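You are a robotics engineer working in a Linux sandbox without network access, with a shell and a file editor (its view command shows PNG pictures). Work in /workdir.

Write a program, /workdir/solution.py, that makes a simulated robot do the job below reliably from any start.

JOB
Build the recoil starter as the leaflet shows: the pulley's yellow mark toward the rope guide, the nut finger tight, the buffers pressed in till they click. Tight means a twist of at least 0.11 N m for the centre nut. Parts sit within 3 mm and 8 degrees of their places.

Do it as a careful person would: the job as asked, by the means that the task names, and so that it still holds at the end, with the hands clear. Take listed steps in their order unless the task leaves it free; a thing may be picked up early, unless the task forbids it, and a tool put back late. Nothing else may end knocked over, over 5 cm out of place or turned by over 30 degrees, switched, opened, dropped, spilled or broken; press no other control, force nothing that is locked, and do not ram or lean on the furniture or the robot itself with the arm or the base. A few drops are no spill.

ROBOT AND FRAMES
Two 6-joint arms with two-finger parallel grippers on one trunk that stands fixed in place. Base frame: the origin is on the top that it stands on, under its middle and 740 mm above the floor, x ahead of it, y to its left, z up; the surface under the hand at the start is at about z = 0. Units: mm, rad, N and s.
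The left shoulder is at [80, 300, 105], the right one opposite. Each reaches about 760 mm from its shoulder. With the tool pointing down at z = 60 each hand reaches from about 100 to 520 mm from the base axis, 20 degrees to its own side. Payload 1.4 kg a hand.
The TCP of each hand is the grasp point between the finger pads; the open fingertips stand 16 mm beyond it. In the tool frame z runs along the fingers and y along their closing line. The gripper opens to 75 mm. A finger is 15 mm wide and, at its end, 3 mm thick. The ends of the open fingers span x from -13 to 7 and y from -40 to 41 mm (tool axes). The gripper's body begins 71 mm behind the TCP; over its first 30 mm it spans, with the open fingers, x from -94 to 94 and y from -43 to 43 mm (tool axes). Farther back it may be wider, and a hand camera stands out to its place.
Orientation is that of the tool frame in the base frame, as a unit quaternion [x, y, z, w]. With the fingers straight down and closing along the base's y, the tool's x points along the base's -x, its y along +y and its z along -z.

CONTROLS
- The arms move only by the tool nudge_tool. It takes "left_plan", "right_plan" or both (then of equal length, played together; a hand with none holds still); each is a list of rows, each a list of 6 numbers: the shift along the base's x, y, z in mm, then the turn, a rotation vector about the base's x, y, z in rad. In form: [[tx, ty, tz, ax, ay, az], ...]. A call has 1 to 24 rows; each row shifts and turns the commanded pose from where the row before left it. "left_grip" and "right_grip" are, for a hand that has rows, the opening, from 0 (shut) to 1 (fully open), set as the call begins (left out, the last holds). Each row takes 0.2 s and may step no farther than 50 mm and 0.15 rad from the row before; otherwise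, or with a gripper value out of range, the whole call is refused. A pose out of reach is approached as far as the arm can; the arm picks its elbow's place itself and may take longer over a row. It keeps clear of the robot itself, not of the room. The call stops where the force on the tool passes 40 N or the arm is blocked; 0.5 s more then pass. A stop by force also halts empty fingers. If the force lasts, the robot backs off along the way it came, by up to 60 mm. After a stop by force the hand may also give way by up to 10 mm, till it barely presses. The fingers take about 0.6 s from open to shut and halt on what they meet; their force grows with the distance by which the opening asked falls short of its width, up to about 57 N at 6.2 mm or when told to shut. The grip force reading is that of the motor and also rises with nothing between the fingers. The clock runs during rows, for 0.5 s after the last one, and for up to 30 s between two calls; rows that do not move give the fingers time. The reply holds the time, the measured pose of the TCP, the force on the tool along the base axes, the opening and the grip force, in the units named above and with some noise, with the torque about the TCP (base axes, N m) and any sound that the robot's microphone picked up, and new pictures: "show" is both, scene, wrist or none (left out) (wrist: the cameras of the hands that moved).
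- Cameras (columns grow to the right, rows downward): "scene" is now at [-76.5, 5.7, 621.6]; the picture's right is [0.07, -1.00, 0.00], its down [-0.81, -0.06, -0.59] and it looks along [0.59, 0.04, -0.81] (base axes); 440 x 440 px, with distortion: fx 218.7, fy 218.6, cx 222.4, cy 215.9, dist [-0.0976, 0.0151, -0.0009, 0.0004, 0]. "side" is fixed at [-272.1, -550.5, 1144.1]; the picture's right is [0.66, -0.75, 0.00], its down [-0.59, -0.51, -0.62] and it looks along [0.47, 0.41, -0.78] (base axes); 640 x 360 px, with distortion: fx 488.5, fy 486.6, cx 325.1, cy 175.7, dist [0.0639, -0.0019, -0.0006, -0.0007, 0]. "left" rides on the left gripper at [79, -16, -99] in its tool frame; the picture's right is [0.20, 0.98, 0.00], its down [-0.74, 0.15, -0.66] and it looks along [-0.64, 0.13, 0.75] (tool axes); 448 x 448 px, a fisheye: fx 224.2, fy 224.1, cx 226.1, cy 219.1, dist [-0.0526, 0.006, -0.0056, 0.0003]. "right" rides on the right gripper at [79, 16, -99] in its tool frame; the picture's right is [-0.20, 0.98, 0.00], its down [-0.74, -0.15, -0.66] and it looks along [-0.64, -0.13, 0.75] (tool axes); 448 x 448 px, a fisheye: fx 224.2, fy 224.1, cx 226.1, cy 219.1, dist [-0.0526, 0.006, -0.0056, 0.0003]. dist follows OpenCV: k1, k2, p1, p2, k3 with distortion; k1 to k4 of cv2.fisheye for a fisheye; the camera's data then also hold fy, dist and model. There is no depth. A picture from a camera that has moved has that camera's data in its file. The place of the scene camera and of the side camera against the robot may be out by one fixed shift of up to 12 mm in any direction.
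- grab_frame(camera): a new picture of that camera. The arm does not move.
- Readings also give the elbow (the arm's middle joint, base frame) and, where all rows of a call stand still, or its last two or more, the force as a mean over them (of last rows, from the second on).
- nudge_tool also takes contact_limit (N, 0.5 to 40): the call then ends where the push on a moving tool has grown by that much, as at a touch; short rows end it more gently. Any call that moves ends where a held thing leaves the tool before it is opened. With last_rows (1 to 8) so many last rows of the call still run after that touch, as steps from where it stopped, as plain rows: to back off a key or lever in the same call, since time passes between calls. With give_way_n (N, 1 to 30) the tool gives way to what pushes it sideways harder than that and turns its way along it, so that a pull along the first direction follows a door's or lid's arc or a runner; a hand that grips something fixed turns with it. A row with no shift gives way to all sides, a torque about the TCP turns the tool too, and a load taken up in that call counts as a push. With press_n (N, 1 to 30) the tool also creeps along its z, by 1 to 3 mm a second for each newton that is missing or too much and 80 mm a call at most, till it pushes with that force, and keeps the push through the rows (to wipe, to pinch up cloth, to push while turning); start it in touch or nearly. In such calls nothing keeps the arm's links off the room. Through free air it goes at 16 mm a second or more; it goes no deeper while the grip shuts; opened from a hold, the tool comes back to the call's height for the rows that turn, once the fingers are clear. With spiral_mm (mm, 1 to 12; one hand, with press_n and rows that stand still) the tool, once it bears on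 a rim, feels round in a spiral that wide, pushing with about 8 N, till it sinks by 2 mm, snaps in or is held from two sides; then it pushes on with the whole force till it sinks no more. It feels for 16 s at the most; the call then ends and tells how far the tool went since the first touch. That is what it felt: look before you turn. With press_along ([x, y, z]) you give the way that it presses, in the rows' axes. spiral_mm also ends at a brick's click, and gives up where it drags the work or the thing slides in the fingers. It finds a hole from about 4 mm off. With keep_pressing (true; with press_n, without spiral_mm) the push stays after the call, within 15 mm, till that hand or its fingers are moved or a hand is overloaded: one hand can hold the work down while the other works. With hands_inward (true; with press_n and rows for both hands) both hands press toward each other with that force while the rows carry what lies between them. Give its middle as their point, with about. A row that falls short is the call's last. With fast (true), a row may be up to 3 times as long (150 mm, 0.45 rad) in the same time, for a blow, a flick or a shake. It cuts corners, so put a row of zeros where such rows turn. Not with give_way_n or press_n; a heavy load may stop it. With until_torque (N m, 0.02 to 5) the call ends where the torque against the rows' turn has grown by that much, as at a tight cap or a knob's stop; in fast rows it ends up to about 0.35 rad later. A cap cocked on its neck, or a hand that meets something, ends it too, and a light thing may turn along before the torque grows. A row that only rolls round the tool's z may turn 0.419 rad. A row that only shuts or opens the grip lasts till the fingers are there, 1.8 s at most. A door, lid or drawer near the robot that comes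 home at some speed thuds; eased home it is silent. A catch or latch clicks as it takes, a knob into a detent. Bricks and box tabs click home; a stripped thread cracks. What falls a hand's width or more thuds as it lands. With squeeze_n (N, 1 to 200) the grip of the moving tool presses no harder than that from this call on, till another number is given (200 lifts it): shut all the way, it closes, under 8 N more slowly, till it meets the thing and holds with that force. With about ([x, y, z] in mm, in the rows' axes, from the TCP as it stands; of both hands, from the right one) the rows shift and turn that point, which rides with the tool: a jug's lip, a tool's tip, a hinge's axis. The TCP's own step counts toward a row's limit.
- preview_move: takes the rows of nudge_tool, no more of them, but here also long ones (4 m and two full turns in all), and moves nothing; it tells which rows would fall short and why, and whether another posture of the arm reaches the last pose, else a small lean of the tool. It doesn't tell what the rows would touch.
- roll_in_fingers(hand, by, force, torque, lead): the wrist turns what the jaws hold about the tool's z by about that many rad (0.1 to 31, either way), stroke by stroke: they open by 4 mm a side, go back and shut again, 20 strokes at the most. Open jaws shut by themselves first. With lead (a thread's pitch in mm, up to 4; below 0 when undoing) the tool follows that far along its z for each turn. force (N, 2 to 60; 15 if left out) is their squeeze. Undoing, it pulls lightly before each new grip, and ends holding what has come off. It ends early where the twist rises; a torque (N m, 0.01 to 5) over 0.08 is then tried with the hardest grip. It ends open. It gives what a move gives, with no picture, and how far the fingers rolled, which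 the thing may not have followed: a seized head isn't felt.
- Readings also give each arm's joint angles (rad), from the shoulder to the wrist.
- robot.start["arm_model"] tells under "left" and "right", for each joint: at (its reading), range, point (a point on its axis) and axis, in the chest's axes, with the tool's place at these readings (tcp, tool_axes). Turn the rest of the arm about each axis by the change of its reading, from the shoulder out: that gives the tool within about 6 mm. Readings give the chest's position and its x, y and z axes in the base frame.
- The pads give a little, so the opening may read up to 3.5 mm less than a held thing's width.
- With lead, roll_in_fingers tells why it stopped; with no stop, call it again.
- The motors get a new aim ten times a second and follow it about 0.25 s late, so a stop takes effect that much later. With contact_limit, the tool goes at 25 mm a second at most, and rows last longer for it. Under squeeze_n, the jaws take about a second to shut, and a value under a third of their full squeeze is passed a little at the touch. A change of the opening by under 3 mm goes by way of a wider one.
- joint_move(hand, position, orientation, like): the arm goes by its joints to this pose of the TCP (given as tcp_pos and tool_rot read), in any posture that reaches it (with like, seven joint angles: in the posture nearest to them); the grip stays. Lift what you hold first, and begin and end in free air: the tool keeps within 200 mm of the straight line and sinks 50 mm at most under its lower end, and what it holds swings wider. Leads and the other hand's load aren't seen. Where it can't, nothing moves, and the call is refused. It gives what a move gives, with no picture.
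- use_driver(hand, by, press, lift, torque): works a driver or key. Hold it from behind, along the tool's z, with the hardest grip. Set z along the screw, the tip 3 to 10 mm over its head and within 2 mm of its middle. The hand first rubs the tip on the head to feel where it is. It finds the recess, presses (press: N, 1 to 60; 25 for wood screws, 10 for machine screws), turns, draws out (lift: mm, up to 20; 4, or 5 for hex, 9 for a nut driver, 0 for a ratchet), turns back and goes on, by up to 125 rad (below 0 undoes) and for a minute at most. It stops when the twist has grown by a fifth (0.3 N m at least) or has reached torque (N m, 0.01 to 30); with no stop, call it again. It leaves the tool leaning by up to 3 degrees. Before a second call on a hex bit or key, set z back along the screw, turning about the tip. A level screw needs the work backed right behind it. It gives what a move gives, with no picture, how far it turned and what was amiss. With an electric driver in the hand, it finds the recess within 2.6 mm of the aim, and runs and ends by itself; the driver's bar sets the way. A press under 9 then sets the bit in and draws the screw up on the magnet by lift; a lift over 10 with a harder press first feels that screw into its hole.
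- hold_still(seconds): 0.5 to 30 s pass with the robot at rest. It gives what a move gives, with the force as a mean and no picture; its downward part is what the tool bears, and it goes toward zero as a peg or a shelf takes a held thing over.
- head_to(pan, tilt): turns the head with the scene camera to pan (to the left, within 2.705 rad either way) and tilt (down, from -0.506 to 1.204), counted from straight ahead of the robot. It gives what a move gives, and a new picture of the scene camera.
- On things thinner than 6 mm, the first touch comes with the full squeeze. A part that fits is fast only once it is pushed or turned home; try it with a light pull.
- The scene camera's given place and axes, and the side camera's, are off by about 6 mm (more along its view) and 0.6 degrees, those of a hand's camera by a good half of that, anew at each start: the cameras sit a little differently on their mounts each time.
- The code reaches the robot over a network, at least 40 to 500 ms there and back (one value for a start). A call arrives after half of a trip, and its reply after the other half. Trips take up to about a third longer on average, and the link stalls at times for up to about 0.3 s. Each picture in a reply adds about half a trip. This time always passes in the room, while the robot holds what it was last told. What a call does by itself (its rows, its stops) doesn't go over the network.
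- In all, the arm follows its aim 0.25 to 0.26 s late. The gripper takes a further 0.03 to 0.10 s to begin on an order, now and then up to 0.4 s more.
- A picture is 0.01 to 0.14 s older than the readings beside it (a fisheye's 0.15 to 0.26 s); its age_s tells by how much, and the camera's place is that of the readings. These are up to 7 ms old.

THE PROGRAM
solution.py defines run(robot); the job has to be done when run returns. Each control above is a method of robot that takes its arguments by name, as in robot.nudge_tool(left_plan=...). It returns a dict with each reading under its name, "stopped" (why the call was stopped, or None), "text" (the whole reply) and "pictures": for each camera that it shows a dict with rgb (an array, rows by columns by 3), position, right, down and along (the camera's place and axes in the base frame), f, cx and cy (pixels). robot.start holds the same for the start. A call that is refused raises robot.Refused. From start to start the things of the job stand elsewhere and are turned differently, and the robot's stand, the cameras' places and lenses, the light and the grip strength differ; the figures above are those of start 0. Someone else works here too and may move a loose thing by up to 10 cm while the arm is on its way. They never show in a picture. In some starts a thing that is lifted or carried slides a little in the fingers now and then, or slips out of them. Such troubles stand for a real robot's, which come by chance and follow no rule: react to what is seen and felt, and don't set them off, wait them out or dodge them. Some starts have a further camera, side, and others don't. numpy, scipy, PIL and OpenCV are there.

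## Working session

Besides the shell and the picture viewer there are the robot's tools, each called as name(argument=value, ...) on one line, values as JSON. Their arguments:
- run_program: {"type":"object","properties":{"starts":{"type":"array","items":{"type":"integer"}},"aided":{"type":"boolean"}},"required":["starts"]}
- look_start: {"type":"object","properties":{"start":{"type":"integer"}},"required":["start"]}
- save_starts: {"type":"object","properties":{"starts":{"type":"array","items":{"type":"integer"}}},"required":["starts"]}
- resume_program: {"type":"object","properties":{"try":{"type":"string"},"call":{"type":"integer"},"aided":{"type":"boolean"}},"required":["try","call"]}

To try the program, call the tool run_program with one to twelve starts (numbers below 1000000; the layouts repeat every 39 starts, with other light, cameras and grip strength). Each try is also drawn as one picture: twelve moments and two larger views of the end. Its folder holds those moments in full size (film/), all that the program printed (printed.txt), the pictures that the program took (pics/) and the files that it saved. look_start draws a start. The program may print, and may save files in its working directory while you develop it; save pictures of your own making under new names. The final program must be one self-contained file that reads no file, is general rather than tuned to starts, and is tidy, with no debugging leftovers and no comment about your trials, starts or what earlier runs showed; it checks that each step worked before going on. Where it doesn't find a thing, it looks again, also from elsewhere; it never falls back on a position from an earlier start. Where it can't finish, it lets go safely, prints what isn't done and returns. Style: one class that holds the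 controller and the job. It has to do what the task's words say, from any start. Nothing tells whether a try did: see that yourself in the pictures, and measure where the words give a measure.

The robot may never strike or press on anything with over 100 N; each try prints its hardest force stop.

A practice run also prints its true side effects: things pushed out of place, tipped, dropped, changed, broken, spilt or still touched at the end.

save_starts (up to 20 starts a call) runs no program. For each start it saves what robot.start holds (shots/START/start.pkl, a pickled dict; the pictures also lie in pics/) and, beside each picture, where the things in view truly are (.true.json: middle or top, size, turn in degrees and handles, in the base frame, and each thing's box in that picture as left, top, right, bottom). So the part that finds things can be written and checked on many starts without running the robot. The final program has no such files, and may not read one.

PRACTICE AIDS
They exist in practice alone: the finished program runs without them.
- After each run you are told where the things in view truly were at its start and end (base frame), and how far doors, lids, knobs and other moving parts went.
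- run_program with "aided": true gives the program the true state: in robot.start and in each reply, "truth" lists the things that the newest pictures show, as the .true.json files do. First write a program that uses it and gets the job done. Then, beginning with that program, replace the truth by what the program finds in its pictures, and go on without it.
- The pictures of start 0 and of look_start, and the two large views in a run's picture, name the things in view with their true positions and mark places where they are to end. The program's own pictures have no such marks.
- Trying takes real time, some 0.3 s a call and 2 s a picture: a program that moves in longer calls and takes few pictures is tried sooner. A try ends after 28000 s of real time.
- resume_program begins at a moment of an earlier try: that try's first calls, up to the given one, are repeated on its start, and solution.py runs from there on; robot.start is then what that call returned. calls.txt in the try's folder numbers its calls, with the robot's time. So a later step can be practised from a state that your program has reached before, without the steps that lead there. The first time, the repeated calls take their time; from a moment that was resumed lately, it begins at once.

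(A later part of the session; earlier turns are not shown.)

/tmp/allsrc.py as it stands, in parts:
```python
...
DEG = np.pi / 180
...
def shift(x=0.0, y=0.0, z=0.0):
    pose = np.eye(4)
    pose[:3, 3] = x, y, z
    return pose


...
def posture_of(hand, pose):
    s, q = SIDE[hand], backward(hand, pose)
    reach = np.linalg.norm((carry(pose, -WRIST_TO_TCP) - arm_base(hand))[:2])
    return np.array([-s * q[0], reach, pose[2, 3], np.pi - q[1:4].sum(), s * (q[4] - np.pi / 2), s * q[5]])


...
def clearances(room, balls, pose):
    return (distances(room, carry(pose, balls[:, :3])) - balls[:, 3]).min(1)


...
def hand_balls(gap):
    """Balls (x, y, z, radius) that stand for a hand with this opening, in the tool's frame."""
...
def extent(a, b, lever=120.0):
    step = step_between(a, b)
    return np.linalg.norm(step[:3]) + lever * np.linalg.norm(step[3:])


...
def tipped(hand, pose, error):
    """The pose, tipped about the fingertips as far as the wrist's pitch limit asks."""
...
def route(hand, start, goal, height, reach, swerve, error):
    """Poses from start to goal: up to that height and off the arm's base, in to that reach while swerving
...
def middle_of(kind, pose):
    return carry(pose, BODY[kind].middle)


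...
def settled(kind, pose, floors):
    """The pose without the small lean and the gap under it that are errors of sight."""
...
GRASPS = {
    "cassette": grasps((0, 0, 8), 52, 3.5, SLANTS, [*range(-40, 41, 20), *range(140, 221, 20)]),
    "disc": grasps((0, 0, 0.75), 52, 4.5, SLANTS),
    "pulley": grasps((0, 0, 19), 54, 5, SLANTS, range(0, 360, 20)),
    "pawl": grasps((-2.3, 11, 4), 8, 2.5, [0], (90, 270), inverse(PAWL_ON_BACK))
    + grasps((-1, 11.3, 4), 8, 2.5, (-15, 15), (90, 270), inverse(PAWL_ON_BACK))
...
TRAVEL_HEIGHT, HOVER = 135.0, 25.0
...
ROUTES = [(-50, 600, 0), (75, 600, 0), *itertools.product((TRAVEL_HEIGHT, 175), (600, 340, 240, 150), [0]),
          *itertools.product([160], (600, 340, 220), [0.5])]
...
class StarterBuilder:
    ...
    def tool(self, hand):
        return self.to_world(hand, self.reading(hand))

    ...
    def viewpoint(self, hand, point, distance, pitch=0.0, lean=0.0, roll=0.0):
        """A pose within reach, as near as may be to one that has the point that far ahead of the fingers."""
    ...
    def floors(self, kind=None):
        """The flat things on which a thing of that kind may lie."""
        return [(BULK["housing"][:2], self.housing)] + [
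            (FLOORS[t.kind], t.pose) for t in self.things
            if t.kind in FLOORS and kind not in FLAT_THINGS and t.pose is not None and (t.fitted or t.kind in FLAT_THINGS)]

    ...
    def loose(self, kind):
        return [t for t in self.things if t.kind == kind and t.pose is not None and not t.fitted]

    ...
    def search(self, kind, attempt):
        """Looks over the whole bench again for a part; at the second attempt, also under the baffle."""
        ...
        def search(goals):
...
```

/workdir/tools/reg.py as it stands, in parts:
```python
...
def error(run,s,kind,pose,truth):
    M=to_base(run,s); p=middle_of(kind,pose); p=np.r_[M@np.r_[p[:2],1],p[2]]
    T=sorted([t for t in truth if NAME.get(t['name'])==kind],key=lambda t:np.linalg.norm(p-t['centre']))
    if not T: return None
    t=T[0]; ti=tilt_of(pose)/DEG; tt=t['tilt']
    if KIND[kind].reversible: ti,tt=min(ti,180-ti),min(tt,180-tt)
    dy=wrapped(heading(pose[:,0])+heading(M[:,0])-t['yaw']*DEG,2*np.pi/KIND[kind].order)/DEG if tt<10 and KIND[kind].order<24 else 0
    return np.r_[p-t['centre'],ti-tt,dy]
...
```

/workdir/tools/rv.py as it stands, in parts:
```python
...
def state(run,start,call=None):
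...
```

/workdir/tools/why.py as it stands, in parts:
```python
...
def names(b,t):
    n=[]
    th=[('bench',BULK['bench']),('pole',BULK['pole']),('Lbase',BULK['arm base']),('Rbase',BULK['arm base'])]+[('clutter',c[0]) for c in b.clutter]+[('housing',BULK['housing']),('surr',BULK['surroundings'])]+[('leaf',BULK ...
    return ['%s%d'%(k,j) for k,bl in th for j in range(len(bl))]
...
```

```bash
cd /workdir && W=170 ./lg 41 12 0 | grep -v '] pulley\|lower\|CK\|] housing\|cand' | head -32; echo; W=170 ./lg 41 12 625 | grep -v '] pulley\|lower\|CK\|] housing\|cand' | head -42
```

```text
[c41] mount left 0.75 [ 1.18 0.24 3.5 -0.1 -0.02 0.02]
[c41] calibrated left [0.51 0.51 0.52 0.43 0.5 0.49 0.48] [0.87 0.96 0.73 1.22 0.51 0.66 1.14] [ 0. -0.02 0.01 -1.09 0.81 0.44 0.03 -0.02 -0.06 0.03 -0. 0. 0.49]
[c72] mount right 0.67 [ 0.72 -2.42 5.59 0.38 0.04 -0.18]
[c72] calibrated right [0.5 0.5 0.54 0.45 0.5 0.48 0.48] [1.03 1.46 1.24 1.13 0.49 1.1 1.48] [-0.1 -0.02 0.11 1.07 -1.77 -1.94 -0.01 0. -0.06 0.11 10.86 -1.16 -0.19]
[c134] survey saved
[c134] leaflet 0.71 [-1.73 5.94 -0.24 0.86 -0.36 -0.19]
[c134] clutter [174.49 632.44] [186. 66.] 0.00
[c134] clutter [ 15.06 -10.2 ] [76.37 59.4 ] 1.00
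[c134] clutter [ 49.78 310.94] [38.18 38.18] 1.00
[c134] clutter [-148.54 -358.86] [21.21 21.21] 0.00
[c134] clutter [ 58.92 274.98] [16.97 16.97] 1.00
[c149] no travel left [158.82 83.32 76. ] there is no clear way
[c152] no travel left [153.65 103.28 70.82] there is no clear way
[c159] no travel left [166.79 56.74 73.22] there is no clear way
[c162] no travel left [157.99 86.19 105.85] there is no clear way
[c165] no travel left [151.07 115.1 98.45] there is no clear way
[c172] no travel left [174.91 29.17 101.88] there is no clear way
[c179] no travel left [199.27 -50.26 88.88] there is no clear way
[c182] no travel left [156.87 90.03 145.65] there is no clear way
[c185] no travel left [148.92 131.86 135.3 ] there is no clear way
[c192] no travel left [186.77 -11.02 140.09] there is no clear way
[c199] no travel left [ 215.28 -102.44 121.9 ] there is no clear way
[c206] no travel left [157.03 82.51 76. ] there is no clear way
[c213] no travel left [145.49 99.6 70.82] there is no clear way
[c220] no travel left [171.68 58.94 73.22] there is no clear way
[c227] no travel left [155.43 85.04 105.85] there is no clear way
[c234] no travel left [138.33 109.36 98.45] there is no clear way
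[c241] no travel left [187.66 33.53 101.88] there is no clear way
[c248] no travel left [231.09 -37.33 88.88] there is no clear way
[c255] no travel left [153.29 88.41 145.65] there is no clear way
[c262] no travel left [127.19 122.07 135.3 ] there is no clear way
[c269] no travel left [209.96 -2. 140.09] there is no clear way

[c628] located pawl 0.65 [354.02 154.95 4.33] tilt 91.05 [([351,152,4],23,90),([-9,-196,4],-14,90)]
[c628] misfit pawl [ 66.44 96.73 -53.89 87.57 25.77 12.16]
[c631] plan pawl 11.00 [('l',0,'b',1,[0,0,46],20),('l',61,'l',1,[0,0,26],13),('r',61,'l',17,[48,-13,0],36.5),('r',1,'s',17,[13,39,-111],36.5)]
[c635] hover 0.68 95 [ 0.06 1.06 -0.02 -0.05 0. -0.05]
[c639] gripped 0.00 0.00 [ 0.48 -0.06 -0.18 0.09 0.21 0.54]
[c641] TROUBLE the fingers have missed the pawl
[c651] located pawl 0.69 [388.66 175.98 5.59] tilt 90.44 [([386,173,4],71,90),([-9,-196,4],-14,90)]
[c651] misfit pawl [ 97.63 121.15 -52.54 72.98 59.56 48.54]
[c654] plan pawl 10.70 [('l',0,'b',5,[-1,15,93],20),('l',61,'l',5,[13,7,29],16),('r',61,'l',17,[48,-13,0],36.5),('r',1,'s',17,[13,39,-111],36.5)]
[c658] hover 0.65 95 [ 0.57 1.29 -0. -0.05 -0.01 0.73]
[c662] gripped 8.10 34.20 [-0.29 -0.29 -1.04 0.02 0.13 0.49]
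[c668] in hand 0.58 43 [-0.27 -0.03 -0.03 0.12 0.7 -0.2 ] gap 8.10
[c688] located pawl 0.59 [228.22 -37.39 22.3 ] tilt 89.76 [([223,-39,22],-34,90),([-9,-196,4],-14,90)]
[c688] misfit pawl [ -60.43 -64.85 -35.88 -23.4 -106.29 100.92]
[c691] plan pawl 6.70 [('r',0,'b',17,[48,-13,0],36.5),('r',1,'s',17,[12,40,-108],36.5)]
[c695] hover 0.53 73 [-0.14 0.31 0.62 -0.02 -0.02 0.17]
[c699] gripped 24.10 33.80 [ 0.09 -0.74 -0.34 0.19 0.05 0.43]
[c705] in hand 0.76 62 [-0.49 -0.05 -0.22 -0.61 0.71 0.94] gap 24.10
[c714] insert pawl 0.00 0.00 1.30
[c726] located pawl 0.67 [299.22 25.44 56.95] tilt 0.18 [([296,23,58],-88,0),([-9,-196,4],-14,90)]
[c726] misfit pawl [-1.36 0.64 -0.86 -0.09 -0.16 -1.26]
[c727] no travel right [ -0.7 -198.33 58.38] the arm would meet the robot
[c732] located pawl 0.66 [ -3.06 -195.38 5.44] tilt 90.29 [([296,23,58],-88,0),([-9,-196,4],-14,90)]
[c732] misfit pawl [-290.62 -257.14 -52.69 90.79 -4.18 -19.64]
[c734] vetoed right [ -13.33 -197.25 17.92] [-13.8 -5.94 22.86] the arm would meet the robot
[c735] vetoed right [ -9.87 -198.19 17.23] [-0. -0. 30.07] the arm would meet the robot
[c735] plan pawl inf []
[c737] push pawl right [24.87 60.05 0. ] [ 0. -0. -46.52]
[c744] no travel right [ 21.93 -140.59 56.79] there is no clear way
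[c744] no travel right [ 19.52 -157.73 52.89] there is no clear way
[c744] no travel right [ 22. -143.58 86.64] there is no clear way
[c744] no travel right [ 14.46 -172.47 80.52] there is no clear way
[c744] no travel right [ 22.09 -147.58 126.44] there is no clear way
[c744] no travel right [ 24.02 -140.1 56.79] there is no clear way
[c744] no travel right [ 33.73 -154.43 52.89] there is no clear way
[c744] no travel right [ 25.28 -142.82 86.64] there is no clear way
[c744] no travel right [ 44.77 -165.45 80.52] there is no clear way
[c744] no travel right [ 26.96 -146.45 126.44] there is no clear way
[c744] no travel right [ 21.95 -141.59 66.74] there is no clear way
[c744] no travel right [ 18.37 -162.36 62.1 ] there is no clear way
[c744] no travel right [ 22.02 -144.58 96.59] there is no clear way
[c744] no travel right [ 22.11 -148.58 136.39] there is no clear way
```

```bash
cd /workdir && W=170 ./lg 41 12 270 | grep -v '] pulley\|lower\|CK\|] housing\|cand' | sed -n '20,34p'; echo; W=170 ./lg 41 12 745 | grep -v '] pulley\|lower\|CK\|] housing\|cand\|no travel' | head -22; grep -A14 '^# 13[5-9] \|^# 14[0-4] ' runs/041_start12/raw.txt | grep '^#\|would\|left_tcp\|right_tcp' | cut -c1-260 | head -30
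```

```text
[c385] no travel left [238.19 -48.89 97.14] there is no clear way
[c392] no travel left [152.75 89.26 155.6 ] there is no clear way
[c399] no travel left [123.92 125.14 144.51] there is no clear way
[c406] no travel left [215.08 -10.18 149.65] there is no clear way
[c413] no travel left [263.23 -89.95 130.15] there is no clear way
[c416] no travel left [159.1 82.36 66.05] there is no clear way
[c419] no travel left [154.6 99.42 61.61] there is no clear way
[c426] no travel left [165.95 59.58 63.67] there is no clear way
[c429] no travel left [158.26 85.24 95.9 ] there is no clear way
[c432] no travel left [151.87 111.11 89.24] there is no clear way
[c439] no travel left [171.93 39.27 92.33] there is no clear way
[c446] no travel left [195.36 -37.38 80.63] there is no clear way
[c449] no travel left [157.15 89.07 135.7 ] there is no clear way
[c452] no travel left [149.25 127.52 126.08] there is no clear way
[c459] no travel left [184.04 -1.81 130.54] there is no clear way

[c746] TROUBLE no pawl is to be found
[c748] TROUBLE no pawl is to be found
[c759] located pawl 0.63 [ 13.52 -141.89 5.01] tilt 85.90 [([296,23,58],-88,0),([9,-143,4],-14,90)]
[c759] misfit pawl [-274.07 -203.71 -52.84 86.19 -6.29 -19.06]
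[c762] plan pawl 11.80 [('r',0,'b',3,[8,12,55],20),('r',44,'l',3,[14,4,16],20),('l',44,'l',19,[18,34,-107],36.5),('l',1,'s',19,[47,-28,-23],36.5)]
[c766] hover 0.52 94 [-0.39 0.78 0.02 0.04 0.05 1.4 ]
[c771] gripped 8.00 37.10 [-0.55 -0.16 0.02 -0.05 0.09 0.3 ]
[c777] in hand 0.46 73 [-0.88 -0.05 -0.24 -0.27 1.02 0.69] gap 8.00
[c800] located pawl 0.70 [232.86 122.85 21.65] tilt 90.07 [([296,23,58],-88,0),([228,122,22],-96,90)]
[c800] misfit pawl [-63.35 56.19 -36.55 69.42 -71.6 -75.42]
[c803] plan pawl 9.90 [('l',0,'b',21,[19,24,-113],32.5),('l',1,'s',21,[50,-42,-29],36.5)]
[c807] hover 0.55 90 [-0.21 0.4 -0.01 -0.01 -0.01 0.03]
[c814] gripped 23.80 32.10 [-0.66 -0.68 0.55 0.1 0.21 0.73]
[c820] in hand 0.55 82 [ 0.83 -0.33 0.45 0.35 0.28 -1.23] gap 23.80
[c825] insert pawl 0.00 0.00 6.06
[c830] insert pawl 1.30 0.00 6.46
[c833] in hand 0.43 82 [ 0.02 -0.12 0.06 0.05 0.54 -0.16] gap 23.80
[c840] insert pawl -0.65 1.13 7.30
[c848] insert pawl -0.65 -1.13 7.44
[c851] in hand 0.43 82 [ 0.03 0.04 -0.01 0.12 0.22 -0.38] gap 23.80
[c857] insert pawl 0.65 1.13 7.11
[c865] insert pawl -1.30 0.00 7.29
# 135 preview_move {'left_plan': ([63.42, -54.59, -111.41, -0.17, -0.31, -0.74], 14)}
# 136 nudge_tool {'left_plan': ([63.42, -54.59, -111.41, -0.17, -0.31, -0.74], 15), 'left_grip': 1.0}
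left_tcp_pos: [93.9, 59.6, 60.5]
right_tcp_pos: [125.2, -420.5, 160.4]
# 137 nudge_tool {'left_plan': ([0.0, 0.0, 0.0, 0.0, 0.0, 0.0], 2)}
left_tcp_pos: [93.9, 59.6, 60.5]
right_tcp_pos: [125.2, -420.5, 160.4]
# 138 grab_frame {'camera': 'left'}
# 139 preview_move {'left_plan': ([14.39, -109.45, -1.74, 0.67, -0.04, -2.03], 20)}
left hand would fall short: row 18, 19, 20 (row 18: the arm would meet the other arm; short by 33.0 mm and 0.087 rad; another posture of the arm reaches the last pose)
# 140 preview_move {'left_plan': ([14.39, -109.45, -1.74, 0.62, 0.05, -2.03], 19)}
left hand would fall short: row 17, 18, 19 (row 17: the arm would meet the other arm; short by 30.0 mm and 0.07 rad; another posture of the arm reaches the last pose)
# 141 preview_move {'left_plan': ([14.39, -109.45, -1.74, 0.61, 0.08, -2.03], 20)}
left hand would fall short: row 17, 18, 19, 20 (row 17: the arm would meet the other arm; short by 4.0 mm and 0.0 rad; another posture of the arm reaches the last pose)
# 142 preview_move {'left_plan': ([14.39, -109.45, -1.74, 0.62, -0.24, -2.02], 18)}
left hand would fall short: row 13, 14, 15, 16, 17, 18 (row 13: the arm would meet the other arm; short by 26.0 mm and 0.157 rad; another posture of the arm reaches the last pose)
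# 143 preview_move {'left_plan': ([14.39, -109.45, -1.74, 0.6, -0.04, -2.03], 17)}
# 144 nudge_tool {'left_plan': ([14.39, -109.45, -1.74, 0.6, -0.04, -2.03], 18), 'left_grip': 1.0}
left_tcp_pos: [109.0, -46.7, 59.5]
right_tcp_pos: [125.2, -420.5, 160.4]
```

```bash
cd /workdir && ./rw 41 12 left 634 641; cat tools/hv.py | head -20; W=170 ./lg 41 9 1000 | grep -v '] pulley\|CK\|] housing\|cand' | tail -32
```

```text
634 {'plan': ([0.0,0.0,0.0,0.0,0.0,0.0],2)} tcp_pos: [348.2,147.9,43.8] wrist_force: [-1.5,0.2,-0.8] mean force: [-0.16,-0.29,0.15] torque: [-0.02,0.0,-0.02] finger_gap: 20.3 grip_force: 0.1 left joints allow a turn about the tool's z of: [2.967,-1.222]
635 grab_frame {'camera': 'left'} taken
636 {'plan': ([-0.33,1.42,-10.41,-0.0,-0.0,-0.0],3)} tcp_pos: [348.1,149.5,33.8] wrist_force: [-0.4,-0.1,0.4] torque: [-0.03,-0.02,0.03] finger_gap: 20.3 grip_force: 0.0 left joints allow a turn about the tool's z of: [2.967,-1.222]
637 {'plan': ([-0.32,-0.12,-7.49,0.0,-0.0,-0.0],3)} tcp_pos: [346.7,150.4,25.3] wrist_force: [0.9,-0.4,-0.4] torque: [-0.02,0.02,0.0] finger_gap: 20.3 grip_force: 0.0 left joints allow a turn about the tool's z of: [2.967,-1.222]
638 {'plan': ([-0.01,-0.04,-8.01,0.0,-0.0,-0.0],3)} tcp_pos: [348.2,149.5,17.9] wrist_force: [-0.7,1.3,0.8] torque: [0.01,-0.02,0.02] finger_gap: 20.3 grip_force: 0.1 left joints allow a turn about the tool's z of: [2.967,-1.222]
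639 {'plan': ([0.0,0.0,0.0,0.0,0.0,0.0],3),'squeeze_n': 35,'grip': 0.0} tcp_pos: [348.2,149.1,16.7] wrist_force: [-0.4,0.2,0.4] mean force: [0.18,-0.14,0.43] torque: [0.0,0.02,0.02] finger_gap: 0.0 grip_force: 0.0 left joints allow a turn about the tool's z of: [2.967,-1.222]
640 {'plan': ([0.0,0.0,0.0,0.0,0.0,0.0],3),'grip': 0.26666666666666666} tcp_pos: [349.9,147.8,16.8] wrist_force: [1.0,-0.1,1.3] mean force: [0.47,-0.31,0.59] torque: [0.04,0.05,0.0] finger_gap: 20.5 grip_force: 0.0 left joints allow a turn about the tool's z of: [2.967,-1.222]
641 {'plan': ([2.19,-1.43,23.68,-0.01,-0.01,0.01],4)} tcp_pos: [349.1,148.1,37.6] wrist_force: [0.4,-0.6,-0.5] torque: [-0.03,-0.04,0.01] finger_gap: 20.5 grip_force: 0.1 left joints allow a turn about the tool's z of: [2.967,-1.222]
# ./py tools/hv.py RUN START call...   crops round the fingertips
from rv import *
r,s=int(sys.argv[1]),int(sys.argv[2]); C=[int(c) for c in sys.argv[3:]]; half=float(os.environ.get('H',45)); n=int(os.environ.get('N',250))
ims=[]
for v in views(r,s,min(C),max(C)):
    if v.call in C or len(C)==2:
        c=pixels(v,carry(v.tool,[0,0,float(os.environ.get('Z',16))])); k=n/2/half
        im=cv2.warpAffine(v.rgb,np.array([[k,0,n/2-k*c[0]],[0,k,n/2-k*c[1]]]),(n,n),flags=cv2.INTER_CUBIC)
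        im=np.ascontiguousarray((255*(im/255.)**0.75).astype(np.uint8)); cv2.putText(im,str(v.call),(3,14),0,0.5,(255,255,0)); ims.append(im)
while len(ims)>5 and len(ims)%5: ims.append(0*ims[0])
Image.fromarray(np.vstack([np.hstack(ims[i:i+5]) for i in range(0,len(ims),5)])).save('v/a.png')
[c1004] located buffer 0.54 [ 139.01 -164.57 11.55] tilt 0.33 [([392,-212,56],-81,0),([149,-162,11],-61,0),([288,-212,56],31,0),([288,-108,56],75,0)]
[c1004] misfit buffer [-244.24 -51.49 -43.95 -0.07 -0.32 5.03]
[c1007] plan buffer 3.20 [('r',0,'b',2,[0,0,52],31),('r',1,'s',2,[0,0,98],31)]
[c1012] hover 0.45 84 [-0.4 0.21 -0.02 -0.01 0.02 -0. ]
[c1016] gripped 17.40 31.10 [ 0.5 -1.1 -0.92 -0.08 0.21 0.27]
[c1021] in hand 0.46 60 [-1.28 -0.04 -1.09 0.02 -6.65 0.03] gap 17.40
[c1028] lower 5.10 [ 0.41 -0.22 8.38 0.54 0.2 0.26] [0.1,1.6,2.2] None
[c1029] lower 2.38 [ 0.1 0.34 7.85 0.7 -0. 0.28] [-0.8,1.5,3.2] None
[c1030] lower -1.15 [ 0.04 -0.16 6.92 0.25 -0.44 0.5 ] [-0.4,2.2,4] None
[c1030] insert buffer 0.00 0.00 6.92
[c1036] lower 3.41 [ 0.14 0.6 8.78 0.35 -0.46 0.65] [-0.4,0.6,4.1] None
[c1037] lower -0.22 [ 0.37 0.44 8.57 0.48 -0.77 0.52] [-0.4,0.8,5.2] None
[c1037] insert buffer 1.30 0.00 8.57
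[c1040] in hand 0.37 63 [0.06 0.04 0.01 0.04 0.1 0. ] gap 17.40
[c1043] lower 4.87 [-0.24 0.43 6.78 0.04 -0.36 0.49] [-0.6,-0.1,-0.1] None
[c1044] lower 0.78 [ 0.29 -0.42 2.29 0.01 -0.47 0.28] [2.5,1.8,1.2] None
[c1045] lower -3.71 [-0.19 0.15 0.3 0. -0.47 0.39] [0.8,0.9,3] None
[c1046] lower -5.00 [-0.01 -0.19 0.21 -0.1 -0.43 0.28] [0.7,0.8,4.8] None
[c1047] lower -8.79 [ 0.2 -0.43 0.03 -0.19 -0.64 0.28] [0.3,1.4,6] None
[c1047] insert buffer -0.65 1.13 0.03
[c1051] pressed -1.89 0
[c1062] located buffer 0.81 [ 383.37 -113.43 56.64] tilt 0.46 [([392,-212,56],-81,0),([392,-108,57],-57,0),([288,-212,56],31,0),([288,-108,56],75,0)]
[c1062] misfit buffer [ 0.12 -0.29 1.14 0.31 -0.34 -0.15]
[c1064] END [('shim board',False),('parts board',False)] cpu 239.28
```

```bash
cd /workdir && ls runs/041_start9 | grep -v ck_; cat runs/041_start9/printed.txt | head; ./rw 41 9 right 1046 1053 | cut -c1-230; grep -h 'pressed' runs/0{39,40,41}_start*/log.txt | wc -l; cat > /tmp/a.py <<'E'
import re,glob
for f in sorted(glob.glob('/workdir/runs/04[01]_start*/log.txt')):
    raw=open(f.replace('log.txt','raw.txt')).read().split('\n# ')
    R={int(r.split()[0]):r for r in raw[1:]}
    L=open(f).read().split('\n'); out=[]
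    for i,l in enumerate(L):
        m=re.search(r"plan buffer .*\('(\w)', \d+, 's', (\d+), \[(.*?)\]",l)
        if m: pl=m.groups()
        m=re.search(r'\[c(\d+) .*pressed (\S+) (\d)',l)
        if m:
            c=int(m.group(1)); c0=int(re.search(r'\[c(\d+)',L[i-1]).group(1)); h='left' if pl[0]=='l' else 'right'
            F=eval(re.search(h+r'_wrist_force: (\[.*?\])',R[c]).group(1))
            out.append('%s%s n%d F%.0f z%s>%s'%('' if m.group(3)=='1' else '**',pl[1],c-c0,L[i-1].split()[-1][:-1],m.group(2)[:-1]))
    if out: print(f.split('/')[3],' | '.join(out))
E
python3 /tmp/a.py
```

```text
calls.txt
film
film.png
log.txt
pics
printed.txt
raw.txt
solution.py
survey.pkl
views.pkl
1046 {'plan': ([0.08,-0.05,-1.3,0.0,0.0,-0.0],2)} tcp_pos: [386.5,-102.4,72.3] wrist_force: [0.7,0.8,4.8] torque: [0.04,0.07,-0.03] finger_gap: 17.4 grip_force: 31.2 right joints allow a turn about the tool's z of: [3.84,-0.349]
1047 {'plan': ([-0.01,0.03,-3.79,0.0,0.0,-0.0],2)} tcp_pos: [386.6,-102.6,72.1] wrist_force: [0.3,1.4,6.0] torque: [0.01,0.1,-0.01] finger_gap: 17.4 grip_force: 30.6 right joints allow a turn about the tool's z of: [3.84,-0.349]
1048 {'plan': ([-0.01,0.03,-4.19,0.0,0.0,-0.0],3)} tcp_pos: [386.7,-102.9,71.8] wrist_force: [0.2,1.7,7.8] torque: [-0.01,0.14,0.01] finger_gap: 17.4 grip_force: 31.1 right joints allow a turn about the tool's z of: [3.84,-0.349]
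1049 {'plan': ([-0.01,0.04,-5.01,0.0,0.0,-0.0],3)} tcp_pos: [386.5,-103.0,71.4] wrist_force: [-0.3,0.5,11.0] torque: [0.02,0.16,0.0] finger_gap: 17.4 grip_force: 30.7 right joints allow a turn about the tool's z of: [3.84,-0.349]
1050 {'plan': ([-0.01,0.05,-6.01,0.0,0.0,-0.0],3)} tcp_pos: [386.6,-103.0,70.9] wrist_force: [-1.6,0.5,11.1] torque: [0.03,0.21,-0.01] finger_gap: 17.4 grip_force: 30.9 right joints allow a turn about the tool's z of: [3.84,-0.349
1051 {'plan': ([-0.01,0.06,-8.02,0.0,0.0,-0.0],4)} tcp_pos: [386.7,-103.2,70.2] wrist_force: [-2.9,0.5,14.1] torque: [-0.01,0.25,-0.01] finger_gap: 17.4 grip_force: 30.7 right joints allow a turn about the tool's z of: [3.84,-0.34
1052 {'plan': ([0.05,-0.24,31.13,-0.0,-0.0,0.0],7)} tcp_pos: [386.2,-102.9,75.8] wrist_force: [-1.2,-1.1,0.8] torque: [-0.01,-0.02,0.01] finger_gap: 17.4 grip_force: 31.1 right joints allow a turn about the tool's z of: [3.84,-0.3
1053 {'plan': ([0.0,0.0,0.0,0.0,0.0,0.0],3),'grip': 0.41333333333333333} tcp_pos: [386.5,-102.3,71.5] wrist_force: [-0.7,-0.3,0.8] mean force: [-0.97,0.12,0.75] torque: [-0.03,0.01,0.0] finger_gap: 30.5 grip_force: 0.0 right joint
52Traceback (most recent call last):
  File "/tmp/a.py", line 13, in <module>
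    out.append('%s%s n%d F%.0f z%s>%s'%('' if m.group(3)=='1' else '**',pl[1],c-c0,L[i-1].split()[-1][:-1],m.group(2)[:-1]))
               ~~~~~~~~~~~~~~~~~~~~~~~^~~~~~~~~~~~~~~~~~~~~~~~~~~~~~~~~~~~~~~~~~~~~~~~~~~~~~~~~~~~~~~~~~~~~~~~~~~~~~~~~~~~~
TypeError: must be real number, not str
```

```bash
cd /workdir && sed -i "s/pl\[1\],c-c0,/pl[1],c-c0,F[2],/" /tmp/a.py && python3 /tmp/a.py | cut -c1-330; W=170 ./lg 41 14 1270 | grep -v '] pulley\|CK\|] housing\|cand\|lower' | cut -c1-150 | head -60
```

```text
040_start1 2 n0 F8 z-3.3>-3.3 | 2 n0 F8 z-1.3>-1.3 | 2 n0 F7 z-1.1>-1.1 | 2 n0 F6 z-1.5>-1.5
041_start11 2 n0 F6 z-2.1>-2.1 | 2 n0 F9 z-2.9>-2.9 | 4 n0 F4 z-2.1>-2.1 | 1 n0 F5 z-0.3>-0.3
041_start12 2 n0 F6 z-1.2>-1.2 | 2 n0 F9 z-0.4>-0.4 | 2 n0 F8 z-1.3>-1.3 | 2 n0 F4 z-1.6>-1.6
041_start14 2 n0 F5 z-0.3>-0.3 | 1 n0 F5 z2.8>2.8 | 2 n0 F3 z-1.1>-1.1 | **2 n4 F14 z0.7>-0.4 | **2 n4 F14 z0.2>-0.8 | **3 n4 F13 z-0.3>-1.3 | **2 n4 F14 z-2.4>-3.2 | **2 n4 F17 z-2.2>-3.0 | 2 n0 F6 z-1.8>-1.8
041_start15 3 n0 F4 z-0.4>-0.4 | 2 n0 F5 z-1.8>-1.8 | 2 n0 F8 z-1.7>-1.7 | **2 n4 F13 z-1.7>-3.8 | 2 n0 F10 z-3.4>-3.4
041_start17 2 n0 F7 z-1.2>-1.2 | 2 n0 F5 z-1.6>-1.6 | 2 n0 F7 z-1.0>-1.0 | 2 n0 F8 z-0.6>-0.6
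041_start26 2 n0 F7 z-1.1>-1.1 | 2 n0 F6 z-0.0>-0.0 | 8 n1 F4 z-0.4>-1.0 | 4 n1 F4 z-0.0>-1.0
041_start3 2 n0 F8 z-1.1>-1.1 | 2 n0 F10 z-1.6>-1.6 | 2 n0 F7 z-0.7>-0.7 | **0 n4 F16 z-2.7>-4.0 | **0 n4 F16 z-2.9>-3.8 | 4 n0 F6 z-1.5>-1.5
041_start5 2 n0 F6 z0.3>0.3 | 2 n0 F7 z-1.4>-1.4 | 2 n0 F7 z-1.0>-1.0 | 2 n0 F6 z-2.0>-2.0
041_start8 2 n0 F7 z-1.8>-1.8 | 2 n0 F5 z-1.9>-1.9 | 2 n0 F6 z-1.9>-1.9 | 2 n0 F7 z-3.5>-3.5
041_start9 2 n0 F6 z-1.2>-1.2 | 2 n0 F10 z-3.3>-3.3 | 2 n0 F4 z-1.1>-1.1 | **2 n4 F14 z0.0>-1.8
[c1270] located buffer 0.79 [ 396.71 -114.49 55. ] tilt 0.11 [([288,-8,56],2,0),([392,-112,56],-150,0),([288,-112,56],114,0),([381,-415,11],83,0)]
[c1270] misfit buffer [-0.38 0.76 -0.5 -0.04 -0.11 0.66]
[c1278] located buffer 0.73 [ 387.99 -419.02 11.71] tilt 0.41 [([288,-8,56],2,0),([392,-112,56],-150,0),([288,-112,56],114,0),([381,-415,11],83,0)]
[c1278] misfit buffer [ -8.53 -407.76 -43.79 0.05 -0.4 -4.74]
[c1281] plan buffer 3.40 [('r',0,'b',2,[0,0,-68],31),('r',1,'s',2,[0,0,89],31)]
[c1285] hover 0.66 83 [-0.77 -0.22 -0.03 0.01 0. 0.09]
[c1290] gripped 18.40 32.50 [ 0.75 0.54 -1.94 0.2 -0.19 0.6 ]
[c1296] in hand 0.44 68 [-2.29 0.05 -1.71 0.03 -4.48 0.03] gap 18.30
[c1305] insert buffer 0.00 0.00 0.74
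[c1309] pressed -0.41 0
[c1312] in hand 0.28 69 [0.2 0.04 0.05 0.14 0.44 0.04] gap 18.30
[c1317] insert buffer 0.00 0.00 0.26
[c1321] pressed -0.82 0
[c1326] TROUBLE something is in the hand's way
[c1345] located buffer 0.76 [ 390.53 -417.59 11.05] tilt 0.26 [([288,-8,56],2,0),([392,-112,56],-150,0),([288,-112,56],114,0),([383,-415,11],82,0)]
[c1345] misfit buffer [ -6.02 -406.35 -44.45 -0.11 -0.23 -4.69]
[c1348] plan buffer 3.40 [('r',0,'b',3,[12,0,0],31),('r',1,'s',3,[12,1,4],31)]
[c1352] hover 0.74 92 [ 0.31 -2.08 0.01 0. -0.05 -0.02]
[c1356] gripped 17.70 31.90 [ 0.06 0.57 -1.43 0.35 0.92 -0.15]
[c1361] in hand 0.48 81 [-1.67 0.09 -0.55 0.21 0.87 -0.08] gap 17.70
[c1372] insert buffer 0.00 0.00 -0.39
[c1376] pressed -1.38 0
[c1379] in hand 0.55 82 [-0.4 0.07 -0.06 -0.22 -0.92 0.01] gap 17.70
[c1383] TROUBLE something is in the hand's way
[c1400] located buffer 0.78 [ 388.74 -416.08 11.5 ] tilt 0.49 [([288,-8,56],2,0),([392,-112,56],-150,0),([288,-112,56],114,0),([382,-413,11],82,0)]
[c1400] misfit buffer [ -7.77 -404.86 -43.99 -0.19 -0.45 -4.26]
[c1403] plan buffer 3.50 [('r',0,'b',2,[0,0,-68],31),('r',1,'s',2,[0,0,-95],31)]
[c1407] hover 0.74 83 [-0.96 -1.19 -0.01 0.02 -0. 0.03]
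[c1411] gripped 17.70 33.60 [ 1.07 -0.49 -0.1 -0. -0.54 0.34]
[c1416] in hand 0.76 59 [-0.99 -0.28 -0.48 -0.47 -0.06 -0.03] gap 17.70
[c1425] insert buffer 0.00 0.00 -2.46
[c1429] pressed -3.26 0
[c1432] in hand 0.79 67 [-0.24 -0.02 -0.12 0.23 -1. 0.03] gap 17.70
[c1437] insert buffer 0.00 0.00 -2.24
[c1441] pressed -3.08 0
[c1450] insert buffer 1.30 0.00 -1.88
[c1450] pressed -1.88 1
[c1462] located buffer 0.70 [395.62 -10.65 55.1 ] tilt 0.29 [([288,-8,56],2,0),([392,-112,56],-150,0),([288,-112,56],114,0),([392,-8,56],115,0)]
[c1462] misfit buffer [-0.96 0.66 -0.4 0.28 -0.07 0.73]
[c1465] END [('shim board',False),('parts board',False)] cpu 255.80
```

```bash
cd /workdir && grep -A24 '^# 144 ' runs/041_start12/raw.txt | grep 'elbow\|joint ang\|tcp'; grep -A1 '^# 14[7-9] \|^# 15[0-9] ' runs/041_start12/raw.txt | grep -v '^--' | cut -c1-220 | head -16; cat runs/04[01]_start*/raw.txt | grep -o 'would meet [a-z ]*' | sort | uniq -c;  for f in runs/04[01]_start*/raw.txt; do echo -n "$(grep -c 'meet the other arm' $f) "; done
```

```text
left_tcp_pos: [109.0, -46.7, 59.5]
left_joint angles: [1.52, 0.639, 0.0, 1.286, 1.438, 1.553, -0.908]
left_elbow: [68.7, 122.8, 315.4]
right_tcp_pos: [125.2, -420.5, 160.4]
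right_joint angles: [-1.03, -0.611, 0.0, 2.093, 1.356, 1.606, -0.007]
right_elbow: [-5.0, -185.2, 321.8]
left_tcp_pos: [109.0, -46.7, 59.5]
# 147 preview_move {'left_plan': ([49.34, 135.01, 17.04, -0.31, 0.01, 0.25], 20)}
left hand would fall short: row 1, 2, 3, 4 (row 1: the arm would meet the other arm; short by 21.0 mm and 0.035 rad; another posture of the arm reaches the last pose)
# 148 preview_move {'left_plan': ([49.34, 135.01, 17.04, -0.29, -0.03, 0.25], 18)}
left hand would fall short: row 1, 2, 3 (row 1: the arm would meet the other arm; short by 33.0 mm and 0.07 rad; another posture of the arm reaches the last pose)
# 149 preview_move {'left_plan': ([49.34, 135.01, 17.04, -0.28, -0.06, 0.25], 18)}
left hand would fall short: row 1, 2, 3, 4, 5 (row 1: the arm would meet the other arm; short by 11.0 mm and 0.017 rad; another posture of the arm reaches the last pose)
# 150 preview_move {'left_plan': ([44.3, 154.29, 10.1, -0.54, -0.19, 0.25], 21)}
left hand would fall short: row 1, 2, 3, 4 (row 1: the arm would meet the other arm; short by 21.0 mm and 0.035 rad; another posture of the arm reaches the last pose)
# 151 preview_move {'left_plan': ([44.3, 154.29, 10.1, -0.52, -0.23, 0.25], 19)}
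left hand would fall short: row 1, 2, 3 (row 1: the arm would meet the other arm; short by 33.0 mm and 0.07 rad; another posture of the arm reaches the last pose)
# 152 preview_move {'left_plan': ([44.3, 154.29, 10.1, -0.51, -0.25, 0.25], 18)}
left hand would fall short: row 1, 2, 3 (row 1: the arm would meet the other arm; short by 33.0 mm and 0.07 rad; another posture of the arm reaches the last pose)
# 153 preview_move {'left_plan': ([57.23, 108.62, 17.43, 0.09, 0.07, 0.24], 11)}
left hand would fall short: row 1, 2, 3 (row 1: the arm would meet the other arm; short by 24.0 mm and 0.035 rad; another posture of the arm reaches the last pose)
# 154 preview_move {'left_plan': ([57.23, 108.62, 17.43, 0.08, 0.11, 0.24], 15)}
left hand would fall short: row 1, 2, 3, 4, 5, 6 (row 1: the arm would meet the other arm; short by 11.0 mm and 0.017 rad; another posture of the arm reaches the last pose)
    386 would meet the other arm
    997 would meet the robot
```

```bash
cd /workdir && ls runs/041_start12 | grep 'ck_7'; cat > /tmp/a.py <<'E'
from why import *
def routes(b,hand,goal,gap):
    room=b.room(None); N=names(b,None); balls=hand_balls(gap)
    print('from',(posture_of(hand,b.tool(hand))/[DEG,1,1,DEG,DEG,DEG]).round(),'to',(posture_of(hand,goal)/[DEG,1,1,DEG,DEG,DEG]).round())
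    for shape in ROUTES:
        path=route(hand,b.tool(hand),tipped(hand,goal,b.error[hand]),*shape,b.error[hand])
        clear=np.array([clearances(room,balls,p) for p in path])
        gone = np.r_[0, np.cumsum([extent(a, c, 0) for a, c in zip(path, path[1:])])][:, None]
        wanted = np.minimum(np.minimum(clear[0] + 0.3 * gone, clear[-1] + 0.3 * (gone[-1] - gone)) - 2, 16)
        i,j=np.unravel_index((clear-np.minimum(wanted-2,2)).argmin(),clear.shape)
        print('  ',shape,N[j],i,len(path),clear[[0,i,-1],j].round())
b=state(41,12,746)
p=b.clue if b.clue is not None else np.array([22,-135,5.])
for roll in (-.9,.9): routes(b,'right',b.viewpoint('right',p,52,.1,0,roll),75)
b=state(41,34,329); t=b.loose('pawl')[0]; print(middle_of('pawl',t.pose),b.working)
routes(b,'right',shift(z=HOVER)@settled('pawl',t.pose,b.floors())@GRASPS['pawl'][2].pose,20)
E
./py /tmp/a.py | cut -c1-250
```

```text
ck_717_779.0.pkl
ck_726_792.4.pkl
ck_744_827.7.pkl
ck_746_860.9.pkl
ck_748_893.6.pkl
ck_750_926.2.pkl
ck_788_986.6.pkl
from [100. 184.  67.  -0.   1. -33.] to [ 91. 171.  57.   6.  -0. -52.]
   (-50, 600, 0) pole1 4 11 [13. -9. 24.]
   (75, 600, 0) pole1 4 12 [13. -9. 24.]
   (135.0, 600, 0) pole1 9 22 [13. -9. 24.]
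   (135.0, 340, 0) pole1 9 22 [13. -9. 24.]
   (135.0, 240, 0) pole1 9 22 [13. -9. 24.]
   (135.0, 150, 0) pole1 7 27 [13. -5. 24.]
   (175, 600, 0) pole1 12 29 [ 13. -14.  24.]
   (175, 340, 0) pole1 12 29 [ 13. -14.  24.]
   (175, 240, 0) pole1 12 29 [ 13. -14.  24.]
   (175, 150, 0) pole1 10 34 [ 13. -11.  24.]
   (160, 600, 0.5) pole1 11 43 [ 13. -13.  24.]
   (160, 340, 0.5) pole1 11 43 [ 13. -13.  24.]
   (160, 220, 0.5) pole1 11 43 [ 13. -13.  24.]
from [100. 184.  67.  -0.   1. -33.] to [115. 171.  57.   6.  -0.  52.]
   (-50, 600, 0) pole1 18 28 [13. -7. 31.]
   (75, 600, 0) pole1 18 28 [13. -7. 31.]
   (135.0, 600, 0) pole1 23 38 [13. -7. 31.]
   (135.0, 340, 0) pole1 23 38 [13. -7. 31.]
   (135.0, 240, 0) pole1 23 38 [13. -7. 31.]
   (135.0, 150, 0) pole1 7 44 [13. -5. 31.]
   (175, 600, 0) pole1 10 45 [ 13. -11.  31.]
   (175, 340, 0) pole1 10 45 [ 13. -11.  31.]
   (175, 240, 0) pole1 10 45 [ 13. -11.  31.]
   (175, 150, 0) pole1 10 51 [ 13. -11.  31.]
   (160, 600, 0.5) pole1 11 61 [ 13. -13.  31.]
   (160, 340, 0.5) pole1 11 61 [ 13. -13.  31.]
   (160, 220, 0.5) pole1 11 61 [ 13. -13.  31.]
[ 81.39 -65.24   5.3 ] right
from [ 35. 288. 114.   6.   0. -51.] to [ 84. 331.  43. -15.   1.  -4.]
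   (-50, 600, 0) pole1 27 35 [144.  -1.  -1.]
   (75, 600, 0) pole1 27 35 [144.  -1.  -1.]
   (135.0, 600, 0) pole1 29 38 [144.  -2.  -1.]
   (135.0, 340, 0) pole1 29 38 [144.  -2.  -1.]
   (135.0, 240, 0) pole1 36 45 [144.  -2.  -1.]
   (135.0, 150, 0) pole1 44 53 [144.  -2.  -1.]
   (175, 600, 0) pole1 34 46 [144.  -3.  -1.]
   (175, 340, 0) pole1 34 46 [144.  -3.  -1.]
   (175, 240, 0) pole1 41 53 [144.  -3.  -1.]
   (175, 150, 0) pole1 49 61 [144.  -3.  -1.]
   (160, 600, 0.5) pole1 58 70 [144.  -3.  -1.]
   (160, 340, 0.5) pole1 58 70 [144.  -3.  -1.]
   (160, 220, 0.5) pole1 53 65 [144.  -3.  -1.]
```

```bash
cd /workdir && (W=200 ./lg 40 1 400 | grep 'located\|plan pawl\|gripped\|TROUBLE' | head -24; echo; W=200 ./lg 41 5 360 | grep 'located\|plan pawl\|gripped\|TROUBLE\|hover\|in hand' | head -48) | sed 's/(\[[-0-9,]*\],[-0-9]*,0)//' | cut -c1-140
```

```text
[c400] plan pawl 16.30 [('r',0,'b',43,[-14,-12,39],34),('r',183,'b',43,[-11,14,-51],34),('r',183,'b',0,[0,0,-89],20),('r',43,'l',0,[0,0,17],
[c410] plan pawl 16.40 [('r',0,'b',73,[-11,15,-54],34),('r',176,'b',73,[-4,18,-78],34),('r',176,'b',0,[0,0,43],20),('r',43,'l',0,[0,0,17],20
[c420] plan pawl 16.40 [('r',0,'b',48,[-10,-15,56],34),('r',185,'b',48,[-17,-5,14],34),('r',185,'b',0,[0,0,-34],20),('r',43,'l',0,[0,0,17],2
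[c428] plan pawl 16.50 [('r',0,'b',23,[-17,7,-22],34),('r',186,'b',23,[-4,18,-78],34),('r',186,'b',0,[0,0,-9],20),('r',43,'l',0,[0,0,17],20)
[c438] gripped 15.10 30.50 [-0.59 0.26 0.77 -0.26 -0.23 0.42]
[c439] TROUBLE the pawl has slipped
[c450] located pawl 0.67 [ 124.13 -205.83 3.76] tilt 89.83 [([121,-201,4],-93,90),([136,-118,4],92,90)]
[c450] plan pawl 12.90 [('r',0,'b',2,[-14,-4,15],20),('r',44,'l',2,[-14,-6,22],20),('r',44,'l',17,[2,-50,-77],36.5),('r',1,'s',17,[-18,38,-6
[c460] plan pawl 15.60 [('r',0,'b',54,[0,0,97],34),('r',185,'b',54,[0,0,44],34),('r',185,'b',0,[0,0,-34],20),('r',43,'l',0,[0,0,17],20),('r'
[c470] plan pawl 16.50 [('l',0,'b',28,[3,-18,100],34),('l',175,'b',28,[0,-18,89],34),('r',175,'b',0,[0,0,17],20),('r',43,'l',0,[0,0,17],20),
[c485] gripped 0.00 0.10 [ 0.01 0.49 0. -0.31 0.1 -0.31]
[c487] TROUBLE the fingers have missed the pawl
[c513] located pawl 0.59 [ 123.2 -206.16 4.78] tilt 89.65 [([119,-201,4],-85,90),([136,-118,4],92,90)]
[c513] plan pawl 16.60 [('r',0,'b',33,[-18,-1,4],34),('r',184,'b',33,[-4,18,-78],34),('r',184,'b',0,[0,0,-60],20),('r',43,'l',0,[0,0,17],20)
[c523] plan pawl 16.70 [('l',0,'b',65,[21,-14,-32],34),('l',175,'b',65,[17,-19,-46],34),('r',175,'b',0,[0,0,17],20),('r',43,'l',0,[0,0,17],2
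[c525] plan pawl 16.70 [('r',0,'b',45,[2,25,85],34),('r',175,'b',45,[14,21,54],34),('r',175,'b',0,[0,0,17],20),('r',43,'l',0,[0,0,17],20),('
[c537] plan pawl 16.90 [('r',0,'b',80,[-5,-25,-102],34),('r',177,'b',80,[18,-17,-42],34),('r',177,'b',0,[0,0,70],20),('r',43,'l',0,[0,0,17],
[c547] plan pawl 17.00 [('l',0,'b',60,[11,-23,-64],34),('l',175,'b',60,[4,-25,-79],34),('r',175,'b',0,[0,0,17],20),('r',43,'l',0,[0,0,17],20
[c562] gripped 0.00 24.40 [ 0.4 0.02 0.38 0.01 -0.05 -0.09]
[c564] TROUBLE the fingers have missed the pawl
[c566] TROUBLE no pawl is to be found
[c568] TROUBLE no pawl is to be found
[c582] located pawl 0.59 [ 139.27 -121.38 5.21] tilt 92.83 [([106,-202,4],-71,90),([136,-118,4],92,90)]
[c582] plan pawl 10.20 [('l',0,'b',0,[0,0,-7],20),('l',42,'l',0,[0,0,109],20),('r',42,'l',17,[-19,-47,-104],36.5),('r',1,'s',17,[-18,38,-62]

[c366] located pawl 0.57 [ 263.26 -139.05 22.7 ] tilt 89.79 [([274,-140,22],-34,90),([443,-37,4],-136,90)]
[c369] plan pawl 6.80 [('r',0,'b',18,[45,9,21],36.5),('r',1,'s',18,[-5,45,-83],36.5)]
[c373] hover 0.61 75 [-0.06 0.22 0.18 0.04 0.03 -0.22]
[c377] gripped 8.70 35.10 [-0.68 -0.31 0.52 -0.11 -0.3 0.28]
[c379] TROUBLE the fingers have missed the pawl
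[c389] located pawl 0.58 [431.36 -35.27 5.91] tilt 91.42 [([273,-138,30],-33,90),([443,-37,4],-136,90)]
[c392] plan pawl 10.60 [('r',0,'b',3,[15,2,7],20),('r',44,'l',3,[14,4,17],20),('r',44,'l',17,[-8,-49,-89],36.5),('r',1,'s',17,[-2,41,-86],36
[c396] hover 0.45 52 [-0.42 0.59 -0. 0.02 0.01 0.68]
[c400] gripped 7.50 34.90 [ 0.41 -0.39 -0.27 -0.19 -0.1 -0.03]
[c405] in hand 0.47 75 [-1.75 0.12 -0.72 -0.54 6.41 0.74] gap 7.50
[c424] located pawl 0.69 [265.18 21.31 21.81] tilt 89.52 [([273,-138,30],-33,90),([277,22,22],-104,90)]
[c427] plan pawl 6.50 [('r',0,'b',17,[-6,-49,-87],36.5),('r',1,'s',17,[-2,41,-88],36.5)]
[c431] hover 0.77 73 [-0.27 0.07 0.16 -0.03 0.02 0.05]
[c435] gripped 23.90 32.10 [-0.89 -0.3 -0.31 -0. -0.5 -0.45]
[c441] in hand 0.75 61 [-0.27 -0.03 -0.15 -0.26 0.19 0.39] gap 23.90
[c458] located pawl 0.69 [334.85 -74.57 57.66] tilt 0.34 [([273,-138,30],-33,90),]
[c467] located pawl 0.50 [ 262.38 -137.4 29.72] tilt 89.74 [([273,-138,30],-33,90),]
[c467] plan pawl inf []
[c493] located pawl 0.57 [ 245.55 -133.66 8.63] tilt 179.75 [([256,-134,9],-24,180),]
[c496] plan pawl 22.10 [('r',0,'b',26,[-11,-34,71],10.2),('r',100,'b',26,[-28,-23,36],17.2),('r',100,'b',27,[5,36,82],17.2),('r',83,'b',27,[
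[c501] hover 0.60 70 [-1.28 0.03 -0.01 -0.01 -0.02 0.74]
[c509] gripped 4.60 30.50 [-1.73 0.66 0.67 -0.66 -1.26 -0.09]
[c528] located pawl 0.56 [ 214.99 -142.94 8.58] tilt 179.77 [([225,-143,9],-62,180),]
[c531] plan pawl 15.70 [('r',0,'b',27,[5,36,82],17.2),('r',83,'b',27,[-16,-33,62],17.2),('l',83,'b',3,[10,-11,-48],20),('l',37,'l',3,[15,4,1
[c535] hover 0.44 92 [-1.04 1.03 0. 0.03 -0.03 -1.11]
[c539] gripped 4.80 31.70 [-0.11 -0.24 -0.03 0.4 0.97 0.57]
[c558] located pawl 0.60 [ 210.71 -140.75 4.06] tilt 89.59 [([222,-141,4],61,90),]
[c563] plan pawl 11.60 [('l',0,'b',3,[10,-11,-48],20),('l',37,'l',3,[15,4,14],13),('l',37,'l',19,[-12,-36,85],36.5),('l',1,'s',19,[50,-19,-1
[c569] hover 0.62 89 [-1.43 -1.04 0.01 0.05 0.02 -1.11]
[c575] gripped 7.90 33.80 [ 0.06 -0.28 -0.18 -0.02 0.18 0.24]
[c581] in hand 0.53 60 [-0.03 0.5 -0.2 0.16 0.09 -0.25] gap 7.90
[c598] located pawl 0.61 [391.31 20.55 23.16] tilt 87.42 [([404,19,22],156,90),]
[c601] plan pawl 7.50 [('l',0,'b',19,[-11,-36,86],36.5),('l',1,'s',19,[50,-19,-15],36.5)]
[c606] hover 0.49 96 [-0.99 -0.33 0.01 0.03 -0.01 -0.16]
[c610] gripped 23.70 31.40 [ 0.85 0.01 -0.08 -0.38 0.01 -0.17]
[c616] in hand 0.52 87 [ 0.25 0.32 -0.13 -0.02 -0.54 0.3 ] gap 23.70
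[c630] in hand 0.44 88 [-0.1 -0.02 0.05 -0.06 -0.56 0.51] gap 23.60
[c662] hover 0.56 266 [ 0.43 -0.52 -0.16 -0.01 -0.01 -0.05]
[c668] gripped 52.00 31.80 [ 0.14 1.35 -1.64 0.22 -0.31 0.38]
[c682] located pawl 0.72 [321.61 -41.82 57.47] tilt 0.19 [,([347,-77,58],-86,0)]
[c685] plan pawl 3.40 [('r',0,'b',8,[0,0,54],36.5),('r',1,'s',8,[0,0,58],36.5)]
[c689] hover 0.61 64 [ 0.01 -0.03 -0.02 -0.01 -0.03 1.16]
[c693] gripped 24.00 30.10 [-0.21 0.74 1. -0.04 -0.09 0.11]
[c706] located pawl 0.64 [323.47 -43.24 57.5 ] tilt 0.14 [,([347,-77,58],-86,0)]
[c715] located pawl 0.68 [334.81 -76.04 58.36] tilt 0.64 [,([347,-77,58],-86,0)]
[c724] located pawl 0.64 [322.91 -43.12 58.59] tilt 0.29 [,([347,-77,58],-86,0)]
[c733] located bush 0.55 [198.01 -83.71 5.98] tilt 0.82 []
[c740] hover 0.45 130 [-0.06 0.27 0.09 0.06 0.08 -0.04]
```

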